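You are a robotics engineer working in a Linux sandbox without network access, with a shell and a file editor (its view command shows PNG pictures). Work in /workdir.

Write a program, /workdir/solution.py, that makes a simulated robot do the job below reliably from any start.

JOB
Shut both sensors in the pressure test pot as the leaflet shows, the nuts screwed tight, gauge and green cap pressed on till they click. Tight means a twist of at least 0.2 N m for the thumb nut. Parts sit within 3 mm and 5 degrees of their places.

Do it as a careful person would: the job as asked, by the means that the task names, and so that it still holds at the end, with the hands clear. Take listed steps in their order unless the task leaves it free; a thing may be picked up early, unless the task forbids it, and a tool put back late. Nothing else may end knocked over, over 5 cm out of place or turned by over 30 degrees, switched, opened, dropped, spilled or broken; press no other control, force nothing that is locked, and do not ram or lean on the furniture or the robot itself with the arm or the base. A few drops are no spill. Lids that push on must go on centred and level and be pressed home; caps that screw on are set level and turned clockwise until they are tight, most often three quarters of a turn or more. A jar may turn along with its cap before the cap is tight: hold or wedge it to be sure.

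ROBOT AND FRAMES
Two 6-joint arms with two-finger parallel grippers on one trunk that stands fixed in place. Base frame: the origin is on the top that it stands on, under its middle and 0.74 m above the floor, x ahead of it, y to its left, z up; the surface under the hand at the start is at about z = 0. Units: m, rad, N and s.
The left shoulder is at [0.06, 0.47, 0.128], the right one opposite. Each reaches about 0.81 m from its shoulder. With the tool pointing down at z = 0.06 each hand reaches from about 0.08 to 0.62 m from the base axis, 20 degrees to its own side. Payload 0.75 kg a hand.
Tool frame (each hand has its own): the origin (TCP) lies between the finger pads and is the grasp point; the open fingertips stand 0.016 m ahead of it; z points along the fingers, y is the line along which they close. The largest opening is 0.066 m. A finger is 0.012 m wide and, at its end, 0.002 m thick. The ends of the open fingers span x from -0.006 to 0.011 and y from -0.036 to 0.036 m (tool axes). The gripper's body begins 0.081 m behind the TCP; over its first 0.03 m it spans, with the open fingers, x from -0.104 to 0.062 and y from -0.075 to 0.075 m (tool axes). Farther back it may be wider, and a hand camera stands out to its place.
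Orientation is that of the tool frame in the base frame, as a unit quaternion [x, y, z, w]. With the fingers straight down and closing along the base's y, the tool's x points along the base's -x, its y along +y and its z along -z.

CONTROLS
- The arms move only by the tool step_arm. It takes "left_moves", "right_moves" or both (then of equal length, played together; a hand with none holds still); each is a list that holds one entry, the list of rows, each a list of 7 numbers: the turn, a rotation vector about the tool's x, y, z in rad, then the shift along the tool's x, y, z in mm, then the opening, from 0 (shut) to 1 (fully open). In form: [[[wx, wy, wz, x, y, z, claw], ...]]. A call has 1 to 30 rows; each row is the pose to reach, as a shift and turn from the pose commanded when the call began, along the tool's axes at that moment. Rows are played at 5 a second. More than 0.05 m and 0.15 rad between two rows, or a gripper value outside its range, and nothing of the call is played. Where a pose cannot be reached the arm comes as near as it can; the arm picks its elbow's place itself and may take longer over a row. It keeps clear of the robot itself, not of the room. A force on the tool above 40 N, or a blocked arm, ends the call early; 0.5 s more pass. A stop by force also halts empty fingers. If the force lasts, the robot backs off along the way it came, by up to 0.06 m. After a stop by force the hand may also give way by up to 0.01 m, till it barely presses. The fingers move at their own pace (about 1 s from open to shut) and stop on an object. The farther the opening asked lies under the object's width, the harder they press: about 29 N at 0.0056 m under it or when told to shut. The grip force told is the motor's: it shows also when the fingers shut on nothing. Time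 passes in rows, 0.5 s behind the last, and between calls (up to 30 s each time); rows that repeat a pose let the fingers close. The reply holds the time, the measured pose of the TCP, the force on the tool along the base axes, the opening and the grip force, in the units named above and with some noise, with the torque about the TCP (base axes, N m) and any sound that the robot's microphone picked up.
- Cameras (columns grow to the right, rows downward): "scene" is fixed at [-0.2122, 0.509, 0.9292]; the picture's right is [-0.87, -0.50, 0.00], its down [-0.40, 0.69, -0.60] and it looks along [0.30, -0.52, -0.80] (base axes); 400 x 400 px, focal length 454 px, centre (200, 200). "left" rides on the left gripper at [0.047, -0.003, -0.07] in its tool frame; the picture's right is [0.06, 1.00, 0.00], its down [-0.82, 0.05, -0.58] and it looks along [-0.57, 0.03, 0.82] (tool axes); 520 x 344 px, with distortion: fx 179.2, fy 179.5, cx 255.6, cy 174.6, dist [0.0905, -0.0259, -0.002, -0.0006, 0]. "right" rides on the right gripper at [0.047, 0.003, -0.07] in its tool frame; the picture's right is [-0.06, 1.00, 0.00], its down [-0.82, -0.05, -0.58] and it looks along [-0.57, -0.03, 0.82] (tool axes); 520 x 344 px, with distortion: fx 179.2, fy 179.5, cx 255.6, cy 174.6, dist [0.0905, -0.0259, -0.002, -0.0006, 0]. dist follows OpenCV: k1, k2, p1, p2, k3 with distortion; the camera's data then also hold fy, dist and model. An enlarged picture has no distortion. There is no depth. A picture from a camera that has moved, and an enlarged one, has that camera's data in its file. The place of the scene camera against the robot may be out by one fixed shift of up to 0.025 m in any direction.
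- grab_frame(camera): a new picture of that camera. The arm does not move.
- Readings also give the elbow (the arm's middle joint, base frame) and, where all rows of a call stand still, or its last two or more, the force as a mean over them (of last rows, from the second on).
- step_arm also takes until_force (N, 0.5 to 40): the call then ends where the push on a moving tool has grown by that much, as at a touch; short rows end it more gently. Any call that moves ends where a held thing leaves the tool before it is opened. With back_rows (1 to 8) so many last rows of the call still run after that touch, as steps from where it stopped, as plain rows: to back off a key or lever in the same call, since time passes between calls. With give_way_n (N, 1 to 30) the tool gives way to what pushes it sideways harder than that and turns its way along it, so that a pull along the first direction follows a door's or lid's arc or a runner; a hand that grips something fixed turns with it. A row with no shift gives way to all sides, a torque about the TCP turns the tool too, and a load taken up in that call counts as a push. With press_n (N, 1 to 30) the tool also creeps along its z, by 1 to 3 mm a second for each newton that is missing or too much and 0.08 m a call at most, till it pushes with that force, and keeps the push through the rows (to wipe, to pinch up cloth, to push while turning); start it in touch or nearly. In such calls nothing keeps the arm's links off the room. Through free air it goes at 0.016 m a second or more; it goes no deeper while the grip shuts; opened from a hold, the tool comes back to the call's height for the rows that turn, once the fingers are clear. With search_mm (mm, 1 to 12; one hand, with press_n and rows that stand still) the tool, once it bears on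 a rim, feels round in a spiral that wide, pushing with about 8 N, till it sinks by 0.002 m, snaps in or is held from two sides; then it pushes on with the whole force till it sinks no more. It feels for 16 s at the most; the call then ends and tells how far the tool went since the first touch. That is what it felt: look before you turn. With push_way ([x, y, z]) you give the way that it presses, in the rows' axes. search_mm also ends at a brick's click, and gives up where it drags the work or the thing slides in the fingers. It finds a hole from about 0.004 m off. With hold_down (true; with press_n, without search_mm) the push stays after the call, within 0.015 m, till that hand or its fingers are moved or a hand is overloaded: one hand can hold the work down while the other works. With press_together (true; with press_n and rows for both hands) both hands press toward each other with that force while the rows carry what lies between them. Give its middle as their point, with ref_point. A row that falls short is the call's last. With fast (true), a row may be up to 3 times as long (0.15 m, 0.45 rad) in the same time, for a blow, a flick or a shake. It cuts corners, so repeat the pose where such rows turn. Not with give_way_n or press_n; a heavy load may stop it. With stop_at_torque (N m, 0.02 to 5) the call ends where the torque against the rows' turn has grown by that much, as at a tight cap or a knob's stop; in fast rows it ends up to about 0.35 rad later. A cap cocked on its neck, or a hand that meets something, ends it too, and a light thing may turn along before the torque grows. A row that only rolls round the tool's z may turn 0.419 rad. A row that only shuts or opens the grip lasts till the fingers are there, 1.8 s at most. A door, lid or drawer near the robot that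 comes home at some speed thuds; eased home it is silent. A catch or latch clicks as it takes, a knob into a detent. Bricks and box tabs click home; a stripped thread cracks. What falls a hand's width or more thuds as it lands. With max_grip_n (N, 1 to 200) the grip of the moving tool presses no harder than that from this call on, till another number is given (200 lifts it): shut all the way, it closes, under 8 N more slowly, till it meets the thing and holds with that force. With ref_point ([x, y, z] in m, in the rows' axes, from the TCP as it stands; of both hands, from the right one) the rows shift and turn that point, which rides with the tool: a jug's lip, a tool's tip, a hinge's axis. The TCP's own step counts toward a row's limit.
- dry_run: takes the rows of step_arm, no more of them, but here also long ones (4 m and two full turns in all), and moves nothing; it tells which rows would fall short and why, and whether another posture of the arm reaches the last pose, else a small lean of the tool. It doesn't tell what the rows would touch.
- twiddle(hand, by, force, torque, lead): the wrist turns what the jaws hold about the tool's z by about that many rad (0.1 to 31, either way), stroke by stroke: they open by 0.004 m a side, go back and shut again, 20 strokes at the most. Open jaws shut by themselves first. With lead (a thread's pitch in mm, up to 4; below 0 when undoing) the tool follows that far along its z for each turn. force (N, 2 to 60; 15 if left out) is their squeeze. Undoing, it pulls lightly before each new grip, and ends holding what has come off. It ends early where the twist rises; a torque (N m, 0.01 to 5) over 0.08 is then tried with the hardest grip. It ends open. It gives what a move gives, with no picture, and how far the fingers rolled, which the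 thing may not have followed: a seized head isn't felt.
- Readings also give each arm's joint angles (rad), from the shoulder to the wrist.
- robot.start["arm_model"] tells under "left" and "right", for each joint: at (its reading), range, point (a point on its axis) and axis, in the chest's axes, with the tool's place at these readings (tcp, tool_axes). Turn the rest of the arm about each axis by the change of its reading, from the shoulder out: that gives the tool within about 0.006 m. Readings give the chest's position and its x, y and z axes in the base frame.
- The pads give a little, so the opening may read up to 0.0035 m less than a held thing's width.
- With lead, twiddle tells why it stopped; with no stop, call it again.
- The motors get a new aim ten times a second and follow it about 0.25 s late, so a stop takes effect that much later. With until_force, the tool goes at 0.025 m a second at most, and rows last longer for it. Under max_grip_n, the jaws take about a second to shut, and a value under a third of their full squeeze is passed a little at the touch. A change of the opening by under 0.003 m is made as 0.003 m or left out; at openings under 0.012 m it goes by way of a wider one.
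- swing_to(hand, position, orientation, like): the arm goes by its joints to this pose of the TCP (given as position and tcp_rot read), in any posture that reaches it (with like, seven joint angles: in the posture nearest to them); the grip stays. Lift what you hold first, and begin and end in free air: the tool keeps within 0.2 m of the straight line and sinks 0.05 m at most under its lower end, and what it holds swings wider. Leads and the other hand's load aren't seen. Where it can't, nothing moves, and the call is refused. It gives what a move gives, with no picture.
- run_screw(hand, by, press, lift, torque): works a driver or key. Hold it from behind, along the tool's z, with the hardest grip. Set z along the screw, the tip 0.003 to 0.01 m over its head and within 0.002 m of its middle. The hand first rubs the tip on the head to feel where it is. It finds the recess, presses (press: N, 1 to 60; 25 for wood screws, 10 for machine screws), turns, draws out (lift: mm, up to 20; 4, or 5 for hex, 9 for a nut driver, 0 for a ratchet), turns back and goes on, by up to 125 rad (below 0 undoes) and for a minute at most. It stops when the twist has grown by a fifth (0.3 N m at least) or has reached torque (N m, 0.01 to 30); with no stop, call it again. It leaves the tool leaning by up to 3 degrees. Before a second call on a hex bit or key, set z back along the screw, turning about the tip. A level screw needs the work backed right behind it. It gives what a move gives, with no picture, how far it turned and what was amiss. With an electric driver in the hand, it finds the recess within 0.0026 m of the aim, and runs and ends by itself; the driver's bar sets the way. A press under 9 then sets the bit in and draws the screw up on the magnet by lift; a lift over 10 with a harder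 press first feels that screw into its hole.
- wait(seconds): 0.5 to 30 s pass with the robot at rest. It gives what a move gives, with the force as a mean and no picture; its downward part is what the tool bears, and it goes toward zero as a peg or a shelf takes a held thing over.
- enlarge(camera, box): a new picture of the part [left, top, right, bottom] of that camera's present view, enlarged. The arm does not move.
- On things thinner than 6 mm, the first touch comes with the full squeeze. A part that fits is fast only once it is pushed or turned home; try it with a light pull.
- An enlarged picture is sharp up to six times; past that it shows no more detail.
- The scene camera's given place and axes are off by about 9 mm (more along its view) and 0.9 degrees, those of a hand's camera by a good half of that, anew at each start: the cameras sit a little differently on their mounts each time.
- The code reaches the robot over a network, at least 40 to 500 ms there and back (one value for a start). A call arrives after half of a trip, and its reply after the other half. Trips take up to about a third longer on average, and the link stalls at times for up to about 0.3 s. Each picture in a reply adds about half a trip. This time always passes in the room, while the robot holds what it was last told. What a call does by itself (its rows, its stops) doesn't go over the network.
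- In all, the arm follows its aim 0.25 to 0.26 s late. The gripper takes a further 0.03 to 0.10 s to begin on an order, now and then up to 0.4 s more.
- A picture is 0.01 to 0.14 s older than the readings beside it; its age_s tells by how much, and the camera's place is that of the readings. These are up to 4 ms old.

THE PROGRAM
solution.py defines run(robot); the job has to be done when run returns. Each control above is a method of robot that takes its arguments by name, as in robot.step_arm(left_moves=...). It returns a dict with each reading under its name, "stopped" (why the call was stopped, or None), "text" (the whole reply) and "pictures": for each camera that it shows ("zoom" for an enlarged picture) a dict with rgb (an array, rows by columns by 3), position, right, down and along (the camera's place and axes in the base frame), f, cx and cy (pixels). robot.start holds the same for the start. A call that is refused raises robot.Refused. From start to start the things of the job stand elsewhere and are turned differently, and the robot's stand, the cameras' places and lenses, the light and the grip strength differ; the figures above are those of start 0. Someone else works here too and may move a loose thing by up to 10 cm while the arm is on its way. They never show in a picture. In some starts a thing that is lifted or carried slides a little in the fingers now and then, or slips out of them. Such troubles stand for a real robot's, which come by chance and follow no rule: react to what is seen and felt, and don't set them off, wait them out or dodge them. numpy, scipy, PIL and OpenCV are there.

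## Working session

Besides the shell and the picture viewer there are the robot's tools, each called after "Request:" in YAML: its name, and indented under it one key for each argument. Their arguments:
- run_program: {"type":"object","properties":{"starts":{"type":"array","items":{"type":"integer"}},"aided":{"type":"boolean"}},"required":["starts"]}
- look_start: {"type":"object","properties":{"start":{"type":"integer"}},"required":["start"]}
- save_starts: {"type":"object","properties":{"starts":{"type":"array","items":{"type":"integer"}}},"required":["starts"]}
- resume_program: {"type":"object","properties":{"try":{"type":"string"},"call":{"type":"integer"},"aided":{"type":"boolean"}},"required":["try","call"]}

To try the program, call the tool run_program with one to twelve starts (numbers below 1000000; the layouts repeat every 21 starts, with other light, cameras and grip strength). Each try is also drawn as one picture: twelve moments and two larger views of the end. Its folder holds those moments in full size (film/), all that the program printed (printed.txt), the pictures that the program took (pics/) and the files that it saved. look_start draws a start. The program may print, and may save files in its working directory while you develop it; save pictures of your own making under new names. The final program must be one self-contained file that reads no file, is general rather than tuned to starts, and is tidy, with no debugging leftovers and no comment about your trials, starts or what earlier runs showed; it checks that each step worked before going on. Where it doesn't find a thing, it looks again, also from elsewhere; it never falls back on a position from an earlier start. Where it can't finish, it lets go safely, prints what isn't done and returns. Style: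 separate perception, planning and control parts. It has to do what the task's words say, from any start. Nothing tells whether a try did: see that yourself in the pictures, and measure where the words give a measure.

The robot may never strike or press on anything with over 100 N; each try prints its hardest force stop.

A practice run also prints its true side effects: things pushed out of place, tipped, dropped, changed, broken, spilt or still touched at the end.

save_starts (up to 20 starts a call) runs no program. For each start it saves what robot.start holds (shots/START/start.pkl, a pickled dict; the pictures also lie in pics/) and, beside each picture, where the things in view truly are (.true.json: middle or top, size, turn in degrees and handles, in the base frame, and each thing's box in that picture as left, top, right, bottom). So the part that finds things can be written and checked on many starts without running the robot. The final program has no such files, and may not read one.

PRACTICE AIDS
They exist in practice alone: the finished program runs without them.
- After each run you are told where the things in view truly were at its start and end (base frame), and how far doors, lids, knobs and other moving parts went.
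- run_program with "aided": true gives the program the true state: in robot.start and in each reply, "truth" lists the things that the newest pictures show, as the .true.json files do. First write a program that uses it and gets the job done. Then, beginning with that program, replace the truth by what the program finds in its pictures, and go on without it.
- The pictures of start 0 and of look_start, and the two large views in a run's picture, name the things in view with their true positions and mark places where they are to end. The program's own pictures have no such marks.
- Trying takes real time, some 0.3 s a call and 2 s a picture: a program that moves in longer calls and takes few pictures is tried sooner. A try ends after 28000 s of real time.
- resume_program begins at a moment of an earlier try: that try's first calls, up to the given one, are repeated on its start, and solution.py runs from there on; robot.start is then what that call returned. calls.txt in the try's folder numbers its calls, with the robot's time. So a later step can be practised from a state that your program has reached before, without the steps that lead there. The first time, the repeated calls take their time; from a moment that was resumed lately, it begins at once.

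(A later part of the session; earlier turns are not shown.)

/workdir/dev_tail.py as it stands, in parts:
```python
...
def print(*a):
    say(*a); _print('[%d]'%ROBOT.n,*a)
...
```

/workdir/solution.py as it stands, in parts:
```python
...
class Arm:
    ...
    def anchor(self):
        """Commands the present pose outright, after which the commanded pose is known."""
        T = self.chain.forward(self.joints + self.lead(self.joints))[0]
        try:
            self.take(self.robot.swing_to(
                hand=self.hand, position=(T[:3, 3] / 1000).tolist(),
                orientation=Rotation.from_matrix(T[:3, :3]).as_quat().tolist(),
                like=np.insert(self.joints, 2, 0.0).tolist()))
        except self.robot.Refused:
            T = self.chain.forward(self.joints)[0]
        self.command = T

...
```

View /workdir/v/a.png

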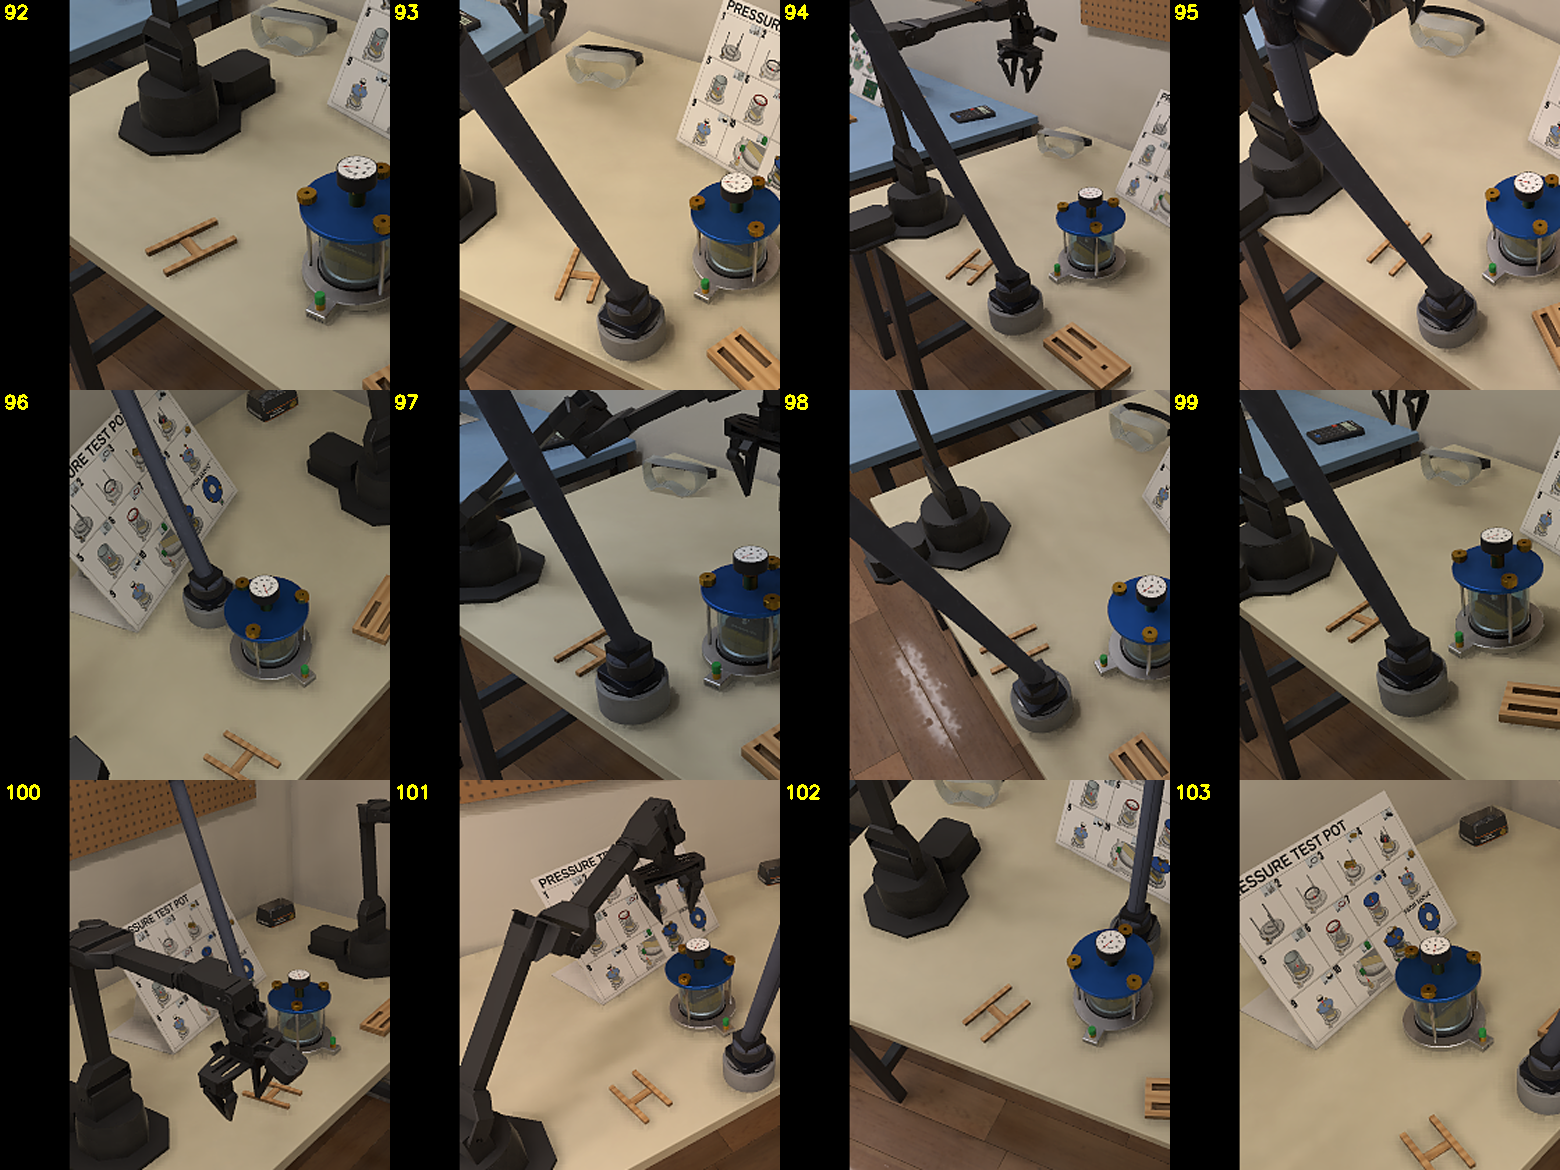

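Request:
run_program:
  starts: [104,105,106,107,108,109,110,111,112,113,114,115]

```text
start 104: the program ran to its end; ended at 1568 s after 768 calls; force stops 0; side effects: none; picture: runs/068_start104/film.png
truly, at the start (base frame, m): test pot base middle [0.212, 0.02, 0.065], turned -96.0 degrees; lower seal middle [0.061, 0.201, 0.012], turned -109.0 degrees; sensor cradle middle [0.015, 0.337, 0.01], turned -73.0 degrees; finished sensor middle [0.03, -0.185, 0.038], turned -83.0 degrees; finished sensor middle [0.064, -0.181, 0.038], turned -83.0 degrees; clear barrel middle [0.234, 0.362, 0.045], turned -80.0 degrees; upper seal middle [0.285, 0.193, 0.004], turned -111.0 degrees; pot lid middle [0.299, -0.188, 0.018], turned -77.0 degrees; thumb nut middle [0.152, -0.264, 0.008], turned -108.0 degrees; thumb nut middle [0.19, -0.349, 0.008], turned -111.0 degrees; thumb nut middle [0.24, -0.357, 0.008], turned -56.0 degrees; pressure gauge middle [0.056, -0.259, 0.027], turned -83.0 degrees; safety goggles middle [0.6, 0.54, 0.037], turned -76.0 degrees
truly, at the end (base frame, m): test pot base middle [0.213, 0.022, 0.065], turned -95.0 degrees; lower seal middle [0.228, 0.021, 0.017], turned -96.0 degrees; sensor cradle middle [0.227, 0.021, 0.036], turned -95.0 degrees; finished sensor middle [0.218, 0.022, 0.067], turned -95.0 degrees; finished sensor middle [0.237, 0.02, 0.067], turned -94.0 degrees; clear barrel middle [0.228, 0.021, 0.065], turned -81.0 degrees; upper seal middle [0.227, 0.021, 0.109], turned -24.0 degrees; pot lid middle [0.228, 0.021, 0.125], turned -95.0 degrees; thumb nut middle [0.192, -0.03, 0.128], turned 172.0 degrees; thumb nut middle [0.289, 0.016, 0.128], turned 37.0 degrees; thumb nut middle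 [0.201, 0.077, 0.128], turned -152.0 degrees; pressure gauge middle [0.228, 0.021, 0.153], turned -59.0 degrees; inlet cap middle [0.137, 0.029, 0.031], turned -41.0 degrees; safety goggles middle [0.6, 0.54, 0.037], turned -76.0 degrees
Trouble: something has slipped from the left hand
The pot is shut.

start 105: the program ran to its end; ended at 1313 s after 725 calls; force stops 0; side effects: none; picture: runs/068_start105/film.png
truly, at the start (base frame, m): test pot base middle [0.195, -0.022, 0.065], turned -90.0 degrees; lower seal middle [0.031, 0.144, 0.012], turned -80.0 degrees; sensor cradle middle [-0.01, 0.258, 0.01], turned -88.0 degrees; finished sensor middle [0.041, -0.19, 0.038], turned -68.0 degrees; finished sensor middle [0.072, -0.177, 0.038], turned -68.0 degrees; clear barrel middle [0.189, 0.306, 0.045], turned -89.0 degrees; upper seal middle [0.254, 0.171, 0.004], turned -85.0 degrees; pot lid middle [0.273, -0.213, 0.018], turned -80.0 degrees; thumb nut middle [0.216, -0.366, 0.008], turned -96.0 degrees; thumb nut middle [0.164, -0.373, 0.008], turned -81.0 degrees; thumb nut middle [0.292, -0.349, 0.008], turned -85.0 degrees; pressure gauge middle [0.085, -0.254, 0.027], turned -68.0 degrees; inlet cap middle [0.099, -0.336, 0.007], turned -66.0 degrees; safety goggles middle [0.6, 0.54, 0.037], turned -76.0 degrees; sensor holder middle [0.068, -0.212, 0.008], turned -68.0 degrees; leaflet middle [0.499, -0.048, 0.133], turned -98.0 degrees
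truly, at the end (base frame, m): test pot base middle [0.196, -0.023, 0.065], turned -89.0 degrees; lower seal middle [0.21, -0.022, 0.017], turned -54.0 degrees; sensor cradle middle [0.211, -0.023, 0.036], turned -89.0 degrees; finished sensor middle [0.201, -0.024, 0.067], turned -89.0 degrees; finished sensor middle [0.221, -0.023, 0.067], turned -89.0 degrees; clear barrel middle [0.211, -0.023, 0.065], turned -86.0 degrees; pot lid middle [0.212, -0.022, 0.125], turned -89.0 degrees; thumb nut middle [0.179, 0.03, 0.128], turned 177.0 degrees; thumb nut middle [0.273, -0.022, 0.128], turned 146.0 degrees; thumb nut middle [0.181, -0.077, 0.128], turned 170.0 degrees; pressure gauge middle [0.212, -0.022, 0.153], turned -72.0 degrees; inlet cap middle [0.12, -0.024, 0.031], turned 43.0 degrees; safety goggles middle [0.6, 0.54, 0.037], turned -76.0 degrees; sensor holder middle [0.068, -0.212, 0.008], turned -68.0 degrees; leaflet middle [0.499, -0.048, 0.133], turned -98.0 degrees
The pot is shut.

start 106: the program ran to its end; ended at 1458 s after 737 calls; force stops 0; side effects: none; picture: runs/068_start106/film.png
truly, at the start (base frame, m): test pot base middle [0.245, 0.006, 0.065], turned -83.0 degrees; lower seal middle [0.053, 0.201, 0.012], turned -75.0 degrees; sensor cradle middle [0.075, 0.338, 0.01], turned -101.0 degrees; finished sensor middle [0.042, -0.1, 0.038], turned -93.0 degrees; finished sensor middle [0.076, -0.101, 0.038], turned -93.0 degrees; clear barrel middle [0.21, 0.342, 0.045], turned -108.0 degrees; upper seal middle [0.263, 0.182, 0.004], turned -71.0 degrees; pot lid middle [0.204, -0.187, 0.018], turned -97.0 degrees; thumb nut middle [0.137, -0.305, 0.008], turned -90.0 degrees; thumb nut middle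 [0.318, -0.346, 0.008], turned -89.0 degrees; thumb nut middle [0.362, -0.225, 0.008], turned -57.0 degrees; pressure gauge middle [0.056, -0.177, 0.027], turned -93.0 degrees; inlet cap middle [0.19, -0.373, 0.007], turned -116.0 degrees; leaflet middle [0.524, 0.061, 0.133], turned -105.0 degrees; sensor holder middle [0.058, -0.131, 0.008], turned -93.0 degrees; seal rest middle [0.053, 0.201, 0.005], turned -75.0 degrees
truly, at the end (base frame, m): test pot base middle [0.248, 0.007, 0.065], turned -84.0 degrees; lower seal middle [0.263, 0.009, 0.017], turned -77.0 degrees; sensor cradle middle [0.263, 0.008, 0.036], turned 96.0 degrees; finished sensor middle [0.272, 0.009, 0.067], turned -84.0 degrees; finished sensor middle [0.252, 0.007, 0.067], turned 96.0 degrees; clear barrel middle [0.263, 0.009, 0.065], turned -134.0 degrees; upper seal middle [0.263, 0.008, 0.109], turned -81.0 degrees; pot lid middle [0.263, 0.009, 0.125], turned -84.0 degrees; thumb nut middle [0.324, 0.015, 0.128], turned 20.0 degrees; thumb nut middle [0.226, 0.059, 0.128], turned -127.0 degrees; thumb nut middle [0.238, -0.048, 0.128], turned -83.0 degrees; pressure gauge middle [0.263, 0.009, 0.153], turned -85.0 degrees; inlet cap middle [0.172, -0.001, 0.031], turned 100.0 degrees; leaflet middle [0.524, 0.061, 0.133], turned -105.0 degrees; sensor holder middle [0.058, -0.132, 0.008], turned -93.0 degrees; seal rest middle [0.055, 0.203, 0.005], turned -74.0 degrees
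Trouble: the fingers missed the sensor 1
The pot is shut.

start 107: the program ran to its end; ended at 1297 s after 704 calls; force stops 0; side effects: none; picture: runs/068_start107/film.png
truly, at the start (base frame, m): test pot base middle [0.206, -0.005, 0.065], turned -88.0 degrees; lower seal middle [0.047, 0.154, 0.012], turned -71.0 degrees; sensor cradle middle [0.031, 0.311, 0.01], turned -103.0 degrees; finished sensor middle [0.013, -0.14, 0.038], turned -87.0 degrees; finished sensor middle [0.047, -0.138, 0.038], turned -87.0 degrees; clear barrel middle [0.187, 0.32, 0.045], turned -79.0 degrees; upper seal middle [0.242, 0.172, 0.004], turned -82.0 degrees; pot lid middle [0.195, -0.21, 0.018], turned -78.0 degrees; thumb nut middle [0.027, -0.307, 0.008], turned -69.0 degrees; thumb nut middle [0.114, -0.355, 0.008], turned -100.0 degrees; thumb nut middle [0.339, -0.315, 0.008], turned -113.0 degrees; pressure gauge middle [0.035, -0.215, 0.027], turned -87.0 degrees; inlet cap middle [0.106, -0.318, 0.007], turned -88.0 degrees; safety goggles middle [0.6, 0.54, 0.037], turned -76.0 degrees; sensor holder middle [0.032, -0.169, 0.008], turned -87.0 degrees; leaflet middle [0.524, -0.048, 0.133], turned -100.0 degrees
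truly, at the end (base frame, m): test pot base middle [0.206, -0.01, 0.065], turned -88.0 degrees; lower seal middle [0.221, -0.009, 0.017], turned -85.0 degrees; sensor cradle middle [0.221, -0.009, 0.036], turned -88.0 degrees; finished sensor middle [0.212, -0.009, 0.067], turned -88.0 degrees; finished sensor middle [0.232, -0.009, 0.067], turned -88.0 degrees; clear barrel middle [0.221, -0.008, 0.065], turned -91.0 degrees; pot lid middle [0.222, -0.009, 0.125], turned -88.0 degrees; thumb nut middle [0.283, -0.007, 0.128], turned -77.0 degrees; thumb nut middle [0.192, -0.064, 0.128], turned 172.0 degrees; thumb nut middle [0.188, 0.043, 0.128], turned 154.0 degrees; pressure gauge middle [0.222, -0.009, 0.153], turned -91.0 degrees; inlet cap middle [0.13, -0.013, 0.031], turned 0.0 degrees; safety goggles middle [0.6, 0.54, 0.037], turned -76.0 degrees; sensor holder middle [0.032, -0.168, 0.008], turned -86.0 degrees; leaflet middle [0.524, -0.048, 0.133], turned -100.0 degrees
The pot is shut.

start 108: the program ran to its end; ended at 1641 s after 772 calls; force stops 0; side effects: none; picture: runs/068_start108/film.png
truly, at the start (base frame, m): test pot base middle [0.186, -0.009, 0.065], turned -88.0 degrees; lower seal middle [0.055, 0.149, 0.012], turned -97.0 degrees; sensor cradle middle [0.045, 0.322, 0.01], turned -110.0 degrees; finished sensor middle [0.049, -0.171, 0.038], turned -103.0 degrees; finished sensor middle [0.083, -0.179, 0.038], turned -103.0 degrees; clear barrel middle [0.221, 0.367, 0.045], turned -116.0 degrees; upper seal middle [0.286, 0.189, 0.004], turned -112.0 degrees; pot lid middle [0.209, -0.203, 0.018], turned -80.0 degrees; thumb nut middle [0.135, -0.343, 0.008], turned -100.0 degrees; thumb nut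 middle [0.186, -0.368, 0.008], turned -99.0 degrees; thumb nut middle [0.288, -0.346, 0.008], turned -81.0 degrees; pressure gauge middle [0.049, -0.249, 0.027], turned -103.0 degrees; inlet cap middle [0.046, -0.328, 0.007], turned -123.0 degrees; safety goggles middle [0.6, 0.54, 0.037], turned -76.0 degrees; sensor holder middle [0.059, -0.204, 0.008], turned -103.0 degrees; leaflet middle [0.531, -0.084, 0.133], turned -83.0 degrees
truly, at the end (base frame, m): test pot base middle [0.191, -0.01, 0.065], turned -86.0 degrees; lower seal middle [0.206, -0.008, 0.017], turned -99.0 degrees; sensor cradle middle [0.206, -0.009, 0.036], turned 94.0 degrees; finished sensor middle [0.196, -0.009, 0.067], turned -86.0 degrees; finished sensor middle [0.216, -0.007, 0.067], turned -86.0 degrees; clear barrel middle [0.206, -0.009, 0.065], turned -141.0 degrees; upper seal middle [0.206, -0.009, 0.109], turned -151.0 degrees; pot lid middle [0.206, -0.008, 0.125], turned -86.0 degrees; thumb nut middle [0.179, -0.065, 0.128], turned 173.0 degrees; thumb nut middle [0.171, 0.043, 0.128], turned 151.0 degrees; thumb nut middle [0.267, -0.004, 0.128], turned 176.0 degrees; pressure gauge middle [0.206, -0.008, 0.153], turned -102.0 degrees; inlet cap middle [0.115, -0.015, 0.031], turned -17.0 degrees; safety goggles middle [0.6, 0.54, 0.037], turned -76.0 degrees; sensor holder middle [0.059, -0.205, 0.008], turned -103.0 degrees; leaflet middle [0.531, -0.084, 0.133], turned -83.0 degrees
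The pot is shut.

start 109: the program ran to its end; ended at 1330 s after 709 calls; force stops 0; side effects: none; picture: runs/068_start109/film.png
truly, at the start (base frame, m): test pot base middle [0.244, -0.001, 0.065], turned -84.0 degrees; lower seal middle [0.045, 0.173, 0.012], turned -80.0 degrees; sensor cradle middle [0.098, 0.344, 0.01], turned -86.0 degrees; finished sensor middle [0.034, -0.183, 0.038], turned -86.0 degrees; finished sensor middle [0.068, -0.18, 0.038], turned -86.0 degrees; clear barrel middle [0.249, 0.328, 0.045], turned -112.0 degrees; upper seal middle [0.274, 0.182, 0.004], turned -84.0 degrees; pot lid middle [0.207, -0.22, 0.018], turned -89.0 degrees; thumb nut middle [0.129, -0.368, 0.008], turned -107.0 degrees; thumb nut middle [0.209, -0.334, 0.008], turned -97.0 degrees; thumb nut middle [0.283, -0.345, 0.008], turned -101.0 degrees; pressure gauge middle [0.056, -0.257, 0.027], turned -86.0 degrees; inlet cap middle [0.004, -0.323, 0.007], turned -82.0 degrees; safety goggles middle [0.6, 0.54, 0.037], turned -76.0 degrees; box of wood screws middle [0.64, -0.55, 0.026], turned -98.0 degrees; leaflet middle [0.492, -0.08, 0.133], turned -83.0 degrees
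truly, at the end (base frame, m): test pot base middle [0.244, 0.003, 0.065], turned -83.0 degrees; lower seal middle [0.259, 0.006, 0.017], turned -75.0 degrees; sensor cradle middle [0.258, 0.005, 0.036], turned 97.0 degrees; finished sensor middle [0.248, 0.004, 0.067], turned 97.0 degrees; finished sensor middle [0.268, 0.006, 0.067], turned -83.0 degrees; clear barrel middle [0.258, 0.005, 0.065], turned -104.0 degrees; upper seal middle [0.258, 0.005, 0.109], turned -103.0 degrees; pot lid middle [0.259, 0.005, 0.125], turned -83.0 degrees; thumb nut middle [0.221, 0.054, 0.128], turned 19.0 degrees; thumb nut middle [0.32, 0.013, 0.128], turned 44.0 degrees; thumb nut middle [0.235, -0.052, 0.128], turned -134.0 degrees; pressure gauge middle [0.259, 0.005, 0.153], turned -86.0 degrees; inlet cap middle [0.168, -0.006, 0.031], turned -6.0 degrees; safety goggles middle [0.6, 0.54, 0.037], turned -76.0 degrees; box of wood screws middle [0.64, -0.55, 0.026], turned -98.0 degrees; leaflet middle [0.492, -0.08, 0.133], turned -83.0 degrees
The pot is shut.

start 110: the program ran to its end; ended at 1725 s after 798 calls; force stops 0; side effects: none; picture: runs/068_start110/film.png
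truly, at the start (base frame, m): test pot base middle [0.235, -0.002, 0.065], turned -103.0 degrees; lower seal middle [0.047, 0.129, 0.012], turned -74.0 degrees; sensor cradle middle [0.009, 0.274, 0.01], turned -74.0 degrees; finished sensor middle [0.045, -0.18, 0.038], turned -106.0 degrees; clear barrel middle [0.18, 0.338, 0.045], turned -111.0 degrees; upper seal middle [0.204, 0.187, 0.004], turned -107.0 degrees; pot lid middle [0.227, -0.201, 0.018], turned -87.0 degrees; thumb nut middle [0.339, -0.336, 0.008], turned -120.0 degrees; pressure gauge middle [0.008, -0.248, 0.027], turned -106.0 degrees; safety goggles middle [0.6, 0.54, 0.037], turned -76.0 degrees; box of wood screws middle [0.64, -0.55, 0.026], turned -98.0 degrees; leaflet middle [0.479, 0.118, 0.133], turned -88.0 degrees
truly, at the end (base frame, m): test pot base middle [0.235, -0.005, 0.065], turned -107.0 degrees; lower seal middle [0.249, -0.01, 0.017], turned -61.0 degrees; sensor cradle middle [0.249, -0.01, 0.036], turned -107.0 degrees; finished sensor middle [0.24, -0.007, 0.067], turned -107.0 degrees; finished sensor middle [0.259, -0.012, 0.067], turned -107.0 degrees; clear barrel middle [0.25, -0.01, 0.065], turned -115.0 degrees; pot lid middle [0.25, -0.01, 0.125], turned -107.0 degrees; thumb nut middle [0.204, -0.052, 0.128], turned 170.0 degrees; thumb nut middle [0.235, 0.051, 0.128], turned 143.0 degrees; thumb nut middle [0.309, -0.028, 0.128], turned 78.0 degrees; pressure gauge middle [0.25, -0.01, 0.153], turned -111.0 degrees; inlet cap middle [0.162, 0.017, 0.031], turned -48.0 degrees; safety goggles middle [0.6, 0.54, 0.037], turned -76.0 degrees; box of wood screws middle [0.64, -0.55, 0.026], turned -98.0 degrees; leaflet middle [0.479, 0.118, 0.133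], turned -88.0 degrees
Trouble: the lower seal is not where it was
Trouble: the cradle is not where it was
Trouble: the fingers missed the nut 1
The pot is shut.

start 111: the program ran to its end; ended at 1355 s after 734 calls; force stops 0; side effects: none; picture: runs/068_start111/film.png
truly, at the start (base frame, m): test pot base middle [0.181, 0.017, 0.065], turned -93.0 degrees; lower seal middle [0.073, 0.171, 0.012], turned -93.0 degrees; sensor cradle middle [0.089, 0.307, 0.01], turned -122.0 degrees; finished sensor middle [0.042, -0.177, 0.038], turned -120.0 degrees; finished sensor middle [0.071, -0.194, 0.038], turned -120.0 degrees; clear barrel middle [0.225, 0.33, 0.045], turned -112.0 degrees; upper seal middle [0.229, 0.184, 0.004], turned -78.0 degrees; pot lid middle [0.224, -0.211, 0.018], turned -103.0 degrees; thumb nut middle [0.155, -0.332, 0.008], turned -101.0 degrees; thumb nut middle [0.232, -0.369, 0.008], turned -85.0 degrees; thumb nut middle [0.296, -0.346, 0.008], turned -126.0 degrees; pressure gauge middle [0.019, -0.251, 0.027], turned -120.0 degrees; safety goggles middle [0.6, 0.54, 0.037], turned -76.0 degrees
truly, at the end (base frame, m): test pot base middle [0.196, 0.017, 0.065], turned -94.0 degrees; lower seal middle [0.211, 0.015, 0.017], turned -91.0 degrees; sensor cradle middle [0.211, 0.016, 0.036], turned 86.0 degrees; finished sensor middle [0.201, 0.016, 0.067], turned -94.0 degrees; finished sensor middle [0.221, 0.016, 0.067], turned -94.0 degrees; clear barrel middle [0.211, 0.016, 0.065], turned -122.0 degrees; pot lid middle [0.211, 0.016, 0.125], turned -94.0 degrees; thumb nut middle [0.176, -0.036, 0.128], turned 179.0 degrees; thumb nut middle [0.184, 0.072, 0.128], turned -125.0 degrees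; thumb nut middle [0.273, 0.012, 0.128], turned 108.0 degrees; pressure gauge middle [0.211, 0.016, 0.153], turned -114.0 degrees; inlet cap middle [0.12, 0.022, 0.031], turned 42.0 degrees; safety goggles middle [0.6, 0.54, 0.037], turned -76.0 degrees
Trouble: the nut 2 is not where it was
The pot is shut.

start 112: the program ran to its end; ended at 1427 s after 670 calls; force stops 0; side effects: none; picture: runs/068_start112/film.png
truly, at the start (base frame, m): test pot base middle [0.208, 0.049, 0.065], turned -81.0 degrees; lower seal middle [0.017, 0.129, 0.012], turned -85.0 degrees; sensor cradle middle [0.105, 0.297, 0.01], turned -89.0 degrees; finished sensor middle [0.031, -0.136, 0.038], turned -104.0 degrees; finished sensor middle [0.064, -0.144, 0.038], turned -104.0 degrees; clear barrel middle [0.302, 0.385, 0.045], turned -68.0 degrees; upper seal middle [0.236, 0.215, 0.004], turned -101.0 degrees; pot lid middle [0.214, -0.151, 0.018], turned -72.0 degrees; thumb nut middle [0.141, -0.312, 0.008], turned -119.0 degrees; thumb nut middle [0.19, -0.322, 0.008], turned -111.0 degrees; thumb nut middle [0.251, -0.319, 0.008], turned -105.0 degrees; pressure gauge middle [0.029, -0.213, 0.027], turned -104.0 degrees; safety goggles middle [0.6, 0.59, 0.037], turned -76.0 degrees; box of wood screws middle [0.64, -0.5, 0.026], turned -98.0 degrees; leaflet middle [0.521, 0.067, 0.133], turned -71.0 degrees
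truly, at the end (base frame, m): test pot base middle [0.211, 0.05, 0.065], turned -82.0 degrees; lower seal middle [0.226, 0.053, 0.017], turned -77.0 degrees; sensor cradle middle [0.225, 0.053, 0.036], turned -82.0 degrees; finished sensor middle [0.216, 0.052, 0.067], turned -82.0 degrees; finished sensor middle [0.235, 0.055, 0.067], turned -82.0 degrees; clear barrel middle [0.225, 0.052, 0.065], turned -74.0 degrees; pot lid middle [0.225, 0.053, 0.125], turned 38.0 degrees; thumb nut middle [0.287, 0.061, 0.128], turned -59.0 degrees; thumb nut middle [0.202, -0.005, 0.128], turned 155.0 degrees; thumb nut middle [0.187, 0.101, 0.128], turned -155.0 degrees; pressure gauge middle [0.225, 0.053, 0.153], turned -73.0 degrees; inlet cap middle [0.135, 0.04, 0.031], turned 33.0 degrees; safety goggles middle [0.6, 0.59, 0.037], turned -76.0 degrees; box of wood screws middle [0.64, -0.5, 0.026], turned -98.0 degrees; leaflet middle [0.521, 0.067, 0.133], turned -71.0 degrees
The pot is shut.

start 113: the program ran to its end; ended at 1518 s after 790 calls; force stops 0; side effects: none; picture: runs/068_start113/film.png
truly, at the start (base frame, m): test pot base middle [0.173, 0.003, 0.065], turned 104.0 degrees; lower seal middle [0.266, -0.205, 0.012], turned 79.0 degrees; sensor cradle middle [0.246, -0.338, 0.01], turned 102.0 degrees; finished sensor middle [0.295, 0.179, 0.038], turned 75.0 degrees; finished sensor middle [0.262, 0.188, 0.038], turned 75.0 degrees; clear barrel middle [0.11, -0.324, 0.045], turned 128.0 degrees; upper seal middle [0.075, -0.161, 0.004], turned 91.0 degrees; pot lid middle [0.004, 0.19, 0.018], turned 93.0 degrees; thumb nut middle [0.188, 0.235, 0.008], turned 127.0 degrees; thumb nut middle [0.152, 0.303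, 0.008], turned 70.0 degrees; thumb nut middle [-0.08, 0.313, 0.008], turned 113.0 degrees; pressure gauge middle [0.298, 0.257, 0.027], turned 75.0 degrees; inlet cap middle [0.27, 0.325, 0.007], turned 96.0 degrees; sensor holder middle [0.286, 0.212, 0.008], turned 75.0 degrees; seal rest middle [0.266, -0.205, 0.005], turned 79.0 degrees
truly, at the end (base frame, m): test pot base middle [0.175, 0.006, 0.065], turned 95.0 degrees; lower seal middle [0.16, 0.004, 0.017], turned 70.0 degrees; sensor cradle middle [0.16, 0.005, 0.036], turned 95.0 degrees; finished sensor middle [0.171, 0.005, 0.067], turned 96.0 degrees; finished sensor middle [0.15, 0.004, 0.067], turned 96.0 degrees; clear barrel middle [0.161, 0.005, 0.065], turned 41.0 degrees; pot lid middle [0.16, 0.005, 0.125], turned 95.0 degrees; thumb nut middle [0.196, -0.046, 0.128], turned 127.0 degrees; thumb nut middle [0.098, -0.001, 0.128], turned -9.0 degrees; thumb nut middle [0.186, 0.061, 0.128], turned 87.0 degrees; pressure gauge middle [0.16, 0.005, 0.153], turned 74.0 degrees; inlet cap middle [0.251, 0.013, 0.031], turned 82.0 degrees; sensor holder middle [0.286, 0.212, 0.008], turned 75.0 degrees; seal rest middle [0.264, -0.205, 0.005], turned 76.0 degrees
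The pot is shut.

start 114: the program ran to its end; ended at 1331 s after 680 calls; force stops 0; side effects: none; picture: runs/068_start114/film.png
truly, at the start (base frame, m): test pot base middle [0.198, -0.059, 0.065], turned -95.0 degrees; lower seal middle [0.06, 0.139, 0.012], turned -68.0 degrees; sensor cradle middle [0.079, 0.275, 0.01], turned -88.0 degrees; finished sensor middle [0.018, -0.166, 0.038], turned -110.0 degrees; finished sensor middle [0.05, -0.178, 0.038], turned -110.0 degrees; clear barrel middle [0.186, 0.294, 0.045], turned -91.0 degrees; upper seal middle [0.233, 0.101, 0.004], turned -96.0 degrees; pot lid middle [0.222, -0.266, 0.018], turned -83.0 degrees; thumb nut middle [0.197, -0.418, 0.008], turned -78.0 degrees; thumb nut middle [0.2, -0.375, 0.008], turned -90.0 degrees; thumb nut middle [0.374, -0.371, 0.008], turned -64.0 degrees; pressure gauge middle [0.007, -0.243, 0.027], turned -110.0 degrees; inlet cap middle [0.07, -0.319, 0.007], turned -76.0 degrees; safety goggles middle [0.6, 0.49, 0.037], turned -76.0 degrees; sensor holder middle [0.023, -0.2, 0.008], turned -110.0 degrees
truly, at the end (base frame, m): test pot base middle [0.198, -0.062, 0.065], turned -94.0 degrees; lower seal middle [0.213, -0.063, 0.017], turned -81.0 degrees; sensor cradle middle [0.213, -0.064, 0.036], turned -94.0 degrees; finished sensor middle [0.203, -0.063, 0.067], turned -93.0 degrees; finished sensor middle [0.223, -0.064, 0.067], turned -94.0 degrees; clear barrel middle [0.213, -0.064, 0.065], turned -96.0 degrees; pot lid middle [0.213, -0.063, 0.125], turned -94.0 degrees; thumb nut middle [0.178, -0.115, 0.128], turned 177.0 degrees; thumb nut middle [0.274, -0.068, 0.128], turned 122.0 degrees; thumb nut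 middle [0.185, -0.008, 0.128], turned -155.0 degrees; pressure gauge middle [0.213, -0.063, 0.153], turned -106.0 degrees; inlet cap middle [0.122, -0.057, 0.031], turned 35.0 degrees; safety goggles middle [0.6, 0.49, 0.037], turned -76.0 degrees; sensor holder middle [0.024, -0.201, 0.008], turned -110.0 degrees
The pot is shut.

start 115: the program ran to its end; ended at 1271 s after 673 calls; force stops 0; side effects: none; picture: runs/068_start115/film.png
truly, at the start (base frame, m): test pot base middle [0.204, 0.023, 0.065], turned -95.0 degrees; lower seal middle [0.032, 0.192, 0.012], turned -68.0 degrees; sensor cradle middle [0.002, 0.319, 0.01], turned -123.0 degrees; finished sensor middle [0.0, -0.141, 0.038], turned -92.0 degrees; finished sensor middle [0.034, -0.142, 0.038], turned -92.0 degrees; clear barrel middle [0.287, 0.325, 0.045], turned -86.0 degrees; upper seal middle [0.228, 0.187, 0.004], turned -80.0 degrees; pot lid middle [0.251, -0.199, 0.018], turned -97.0 degrees; thumb nut middle [0.215, -0.376, 0.008], turned -90.0 degrees; thumb nut middle [0.126, -0.34, 0.008], turned -81.0 degrees; thumb nut middle [0.377, -0.214, 0.008], turned -120.0 degrees; pressure gauge middle [0.014, -0.217, 0.027], turned -92.0 degrees; inlet cap middle [0.108, -0.253, 0.007], turned -70.0 degrees; safety goggles middle [0.6, 0.54, 0.037], turned -76.0 degrees; sensor holder middle [0.016, -0.171, 0.008], turned -92.0 degrees
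truly, at the end (base frame, m): test pot base middle [0.205, 0.028, 0.065], turned -94.0 degrees; lower seal middle [0.22, 0.027, 0.017], turned -72.0 degrees; sensor cradle middle [0.22, 0.026, 0.036], turned -94.0 degrees; finished sensor middle [0.211, 0.028, 0.067], turned -94.0 degrees; finished sensor middle [0.229, 0.025, 0.067], turned -94.0 degrees; clear barrel middle [0.221, 0.027, 0.065], turned -90.0 degrees; pot lid middle [0.221, 0.027, 0.125], turned -94.0 degrees; thumb nut middle [0.282, 0.022, 0.128], turned 79.0 degrees; thumb nut middle [0.193, 0.083, 0.128], turned 98.0 degrees; thumb nut middle [0.186, -0.025, 0.128], turned -154.0 degrees; pressure gauge middle [0.221, 0.027, 0.153], turned -84.0 degrees; inlet cap middle [0.13, 0.033, 0.031], turned -81.0 degrees; safety goggles middle [0.6, 0.54, 0.037], turned -76.0 degrees; sensor holder middle [0.016, -0.172, 0.008], turned -92.0 degrees
The pot is shut.
```

```bash
cd /workdir && cmp solution.py old/sol_067.py && echo same; python3 - <<'EOF'
import cv2,numpy as np,glob,os
ims=[]
for s in range(104,116):
    f=sorted(glob.glob('/workdir/runs/068_start%d/film/*'%s))[-1]
    im=cv2.imread(f); h,w=im.shape[:2]; im=cv2.resize(im[:, (w-h)//2:(w+h)//2],(390,390),interpolation=cv2.INTER_AREA)
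    cv2.putText(im,str(s),(4,18),0,0.6,(0,255,255),2); ims.append(im)
cv2.imwrite('/workdir/v/a.png',np.vstack([np.hstack(ims[i:i+4]) for i in range(0,12,4)]))
for r in ('067_start97','067_start101','067_start103','068_start104'):
    L=[l.split() for l in open('/workdir/runs/%s/calls.txt'%r) if l[0].isdigit()]
    d=[int(a[0]) for a,b in zip(L,L[1:]) if a[3]=='swing_to' and b[3]=='swing_to']
    print(r,d,len(L),len(glob.glob('/workdir/runs/%s/pics/*.png'%r)),sorted(os.listdir('/workdir/runs/%s/pics'%r))[:8])
EOF
```

```text
same
067_start97 [405, 549, 572, 594, 606, 619, 631] 709 218 ['000_left.json', '000_left.png', '000_right.json', '000_right.png', '000_scene.json', '000_scene.png', '002_zoom.json', '002_zoom.png']
067_start101 [570, 587, 613, 641, 654, 672, 687] 769 223 ['000_left.json', '000_left.png', '000_right.json', '000_right.png', '000_scene.json', '000_scene.png', '002_zoom.json', '002_zoom.png']
067_start103 [40, 112, 645, 672, 698, 711, 728, 746] 832 226 ['000_left.json', '000_left.png', '000_right.json', '000_right.png', '000_scene.json', '000_scene.png', '002_zoom.json', '002_zoom.png']
068_start104 [249, 592, 617, 642, 659, 671, 688] 768 234 ['000_left.json', '000_left.png', '000_right.json', '000_right.png', '000_scene.json', '000_scene.png', '002_zoom.json', '002_zoom.png']
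```

View /workdir/v/a.png

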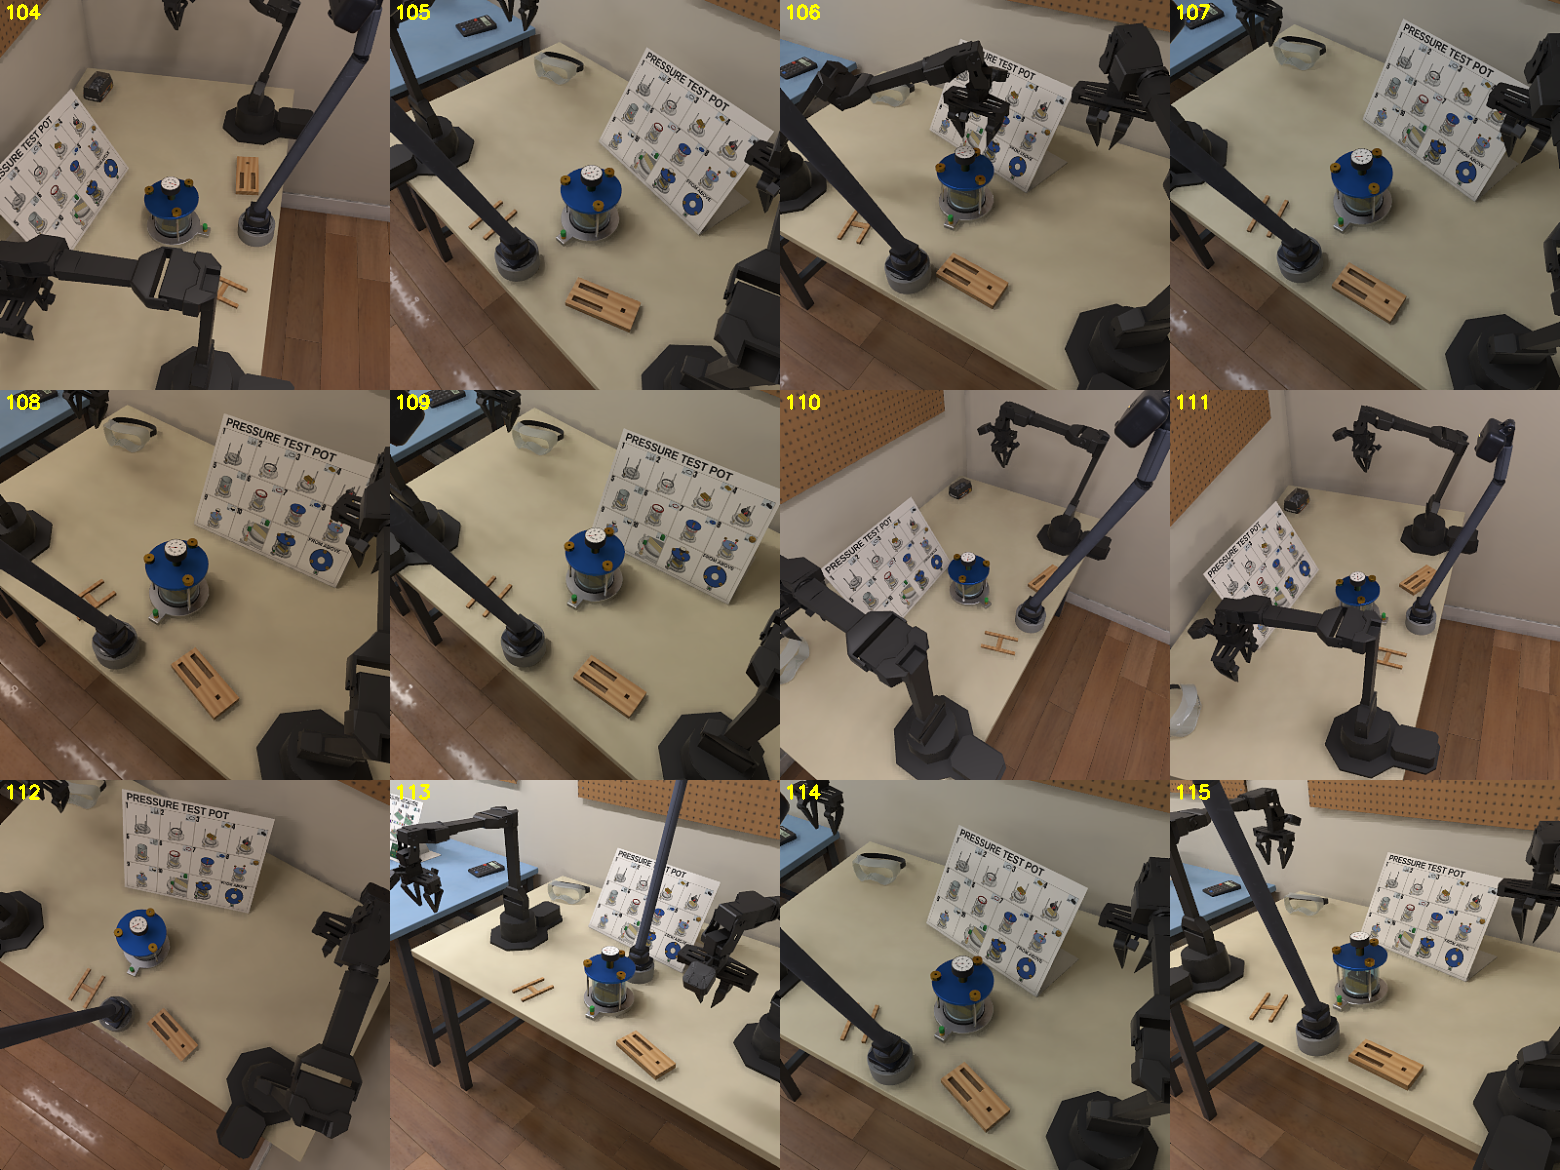

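```bash
cd /workdir && python3 - <<'EOF'
import cv2,numpy as np,glob,os
rows=[]
for r,n in (('067_start97',405),('067_start101',687),('067_start103',40),('067_start103',112),('068_start104',249)):
    L=[l.split() for l in open('/workdir/runs/%s/calls.txt'%r) if l[0].isdigit()]
    en=[int(l[0]) for l in L if l[3] in('enlarge','grab_frame')]
    fs=sorted(glob.glob('/workdir/runs/%s/pics/*_zoom.png'%r))
    nums=[int(os.path.basename(f)[:3]) for f in fs]
    k=sum(e<n for e in en)
    print(r,len(en),len(fs),nums[:4],en[:4],k)
    ims=[]
    for f in fs[k-2:k]+fs[k+1:k+4]:
        im=cv2.resize(cv2.imread(f),(300,200),interpolation=cv2.INTER_AREA); im=(255*(im/255.)**0.8).astype(np.uint8)
        cv2.putText(im,r[9:]+' '+os.path.basename(f)[:3],(3,14),0,0.5,(0,255,255),1); ims.append(im)
    rows.append(np.hstack(ims))
cv2.imwrite('/workdir/v/a.png',np.vstack(rows))
EOF
```

```text
067_start97 215 215 [2, 4, 7, 10] [2, 4, 6, 8] 133
067_start101 220 220 [2, 4, 7, 10] [2, 4, 6, 8] 194
067_start103 223 223 [2, 4, 7, 10] [2, 4, 6, 8] 15
067_start103 223 223 [2, 4, 7, 10] [2, 4, 6, 8] 32
068_start104 231 231 [2, 4, 7, 10] [2, 4, 6, 8] 89
```

View /workdir/v/a.png

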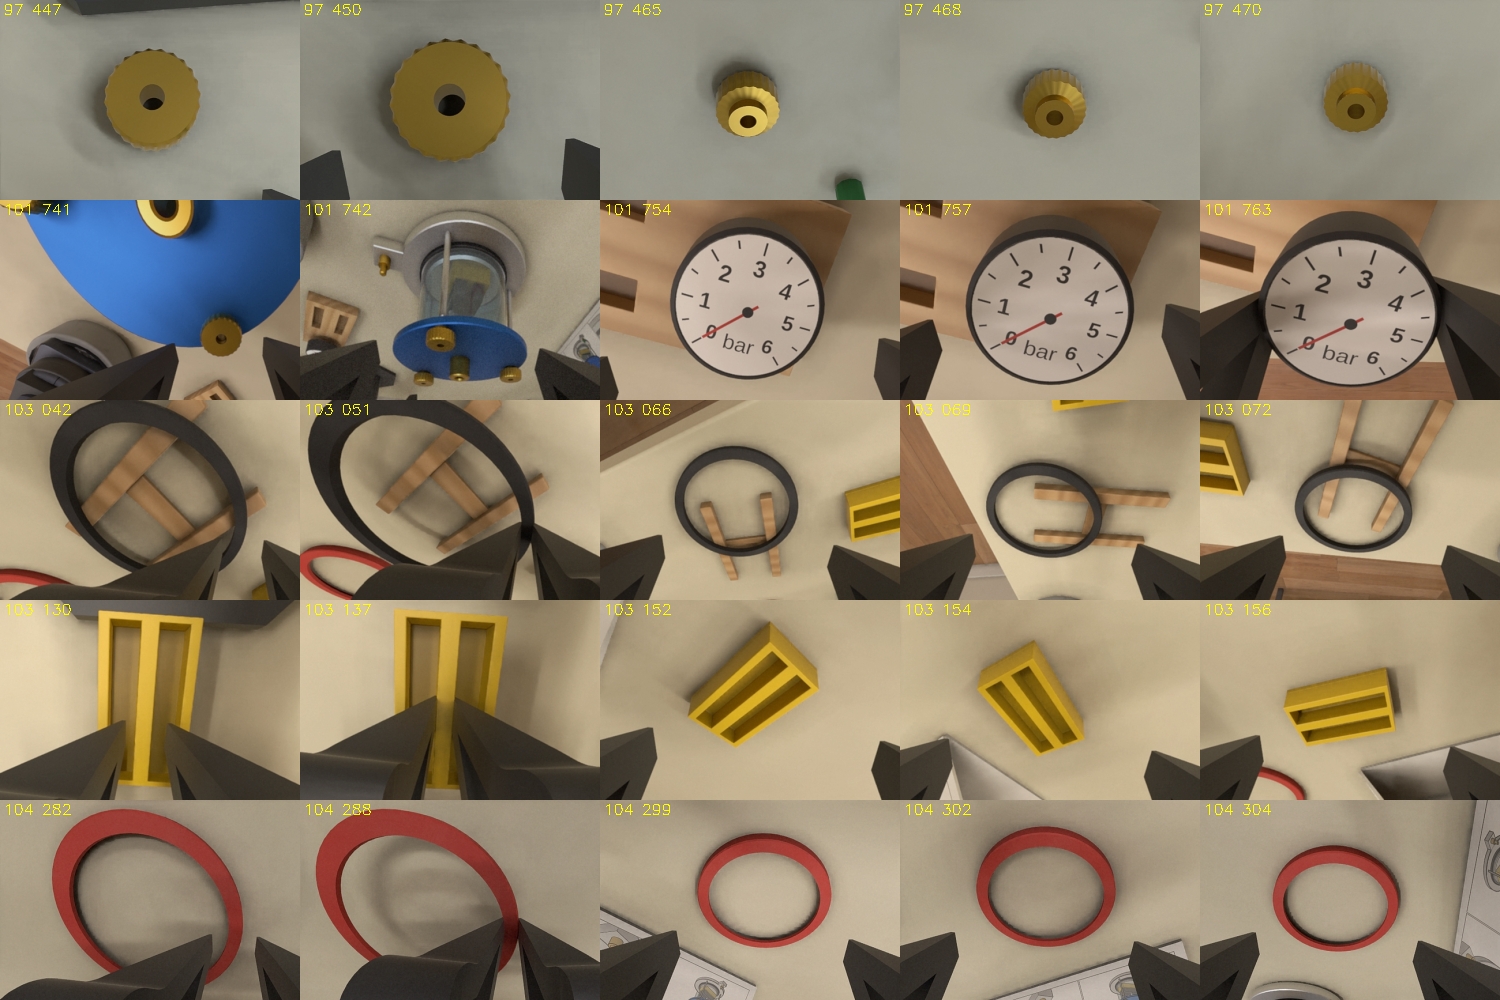

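```bash
cd /workdir && python3 - <<'EOF'
import cv2,numpy as np,glob,os
rows=[]
r='067_start101'
L=[l.split() for l in open('/workdir/runs/%s/calls.txt'%r) if l[0].isdigit()]
en=[int(l[0]) for l in L if l[3] in('enlarge','grab_frame')]
fs=sorted(glob.glob('/workdir/runs/%s/pics/*_zoom.png'%r))
print([(l[0],l[3]) for l in L if l[3]=='swing_to'])
for n in (570,587,613):
    k=sum(e<n for e in en); ims=[]
    for f in fs[k-2:k]+fs[k:k+3]:
        im=cv2.resize(cv2.imread(f),(240,160),interpolation=cv2.INTER_AREA); im=(255*(im/255.)**0.8).astype(np.uint8)
        cv2.putText(im,os.path.basename(f)[:3],(3,14),0,0.5,(0,255,255),1); ims.append(im)
    rows.append(np.hstack(ims))
ims=[cv2.resize(cv2.imread(f),(120,80),interpolation=cv2.INTER_AREA) for f in fs[-30:]]
rows+= [np.hstack(ims[i:i+10]) for i in (0,10,20)]
cv2.imwrite('/workdir/v/a.png',np.vstack(rows))
EOF
cat runs/067_start101/printed.txt
```

```text
[('1', 'swing_to'), ('3', 'swing_to'), ('570', 'swing_to'), ('571', 'swing_to'), ('587', 'swing_to'), ('588', 'swing_to'), ('613', 'swing_to'), ('614', 'swing_to'), ('641', 'swing_to'), ('642', 'swing_to'), ('654', 'swing_to'), ('655', 'swing_to'), ('672', 'swing_to'), ('673', 'swing_to'), ('687', 'swing_to'), ('688', 'swing_to')]
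Trouble: something has slipped from the right hand
The pot is shut.
```

View /workdir/v/a.png

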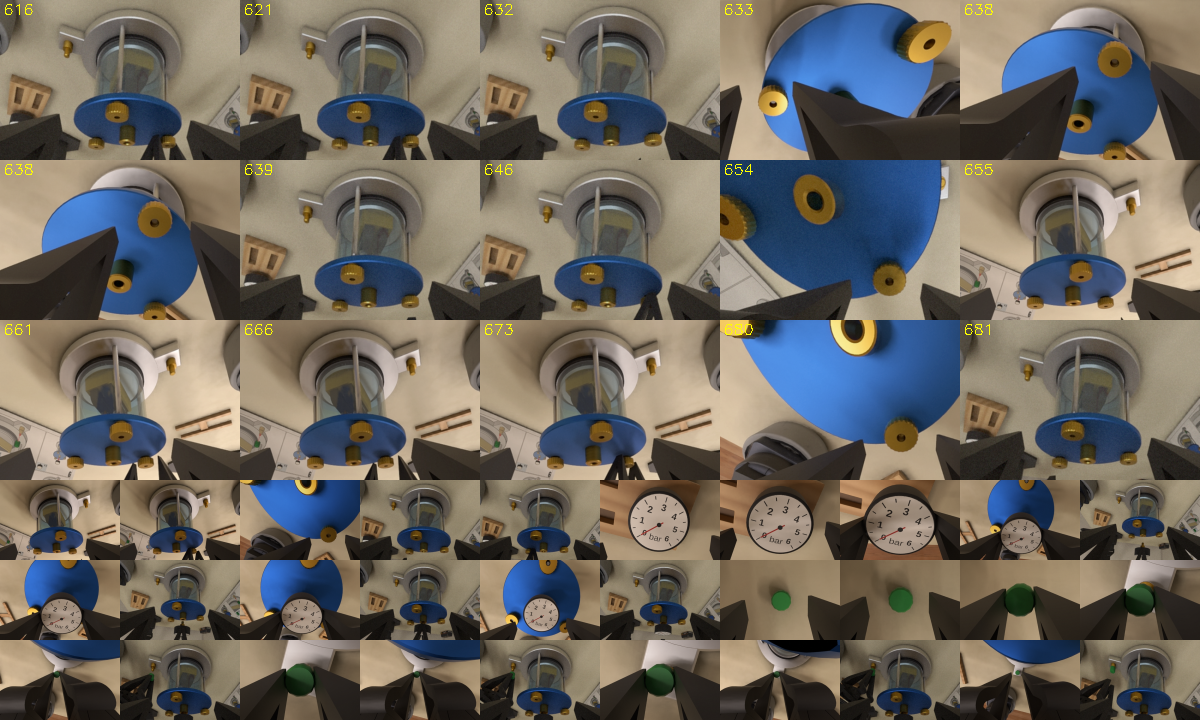

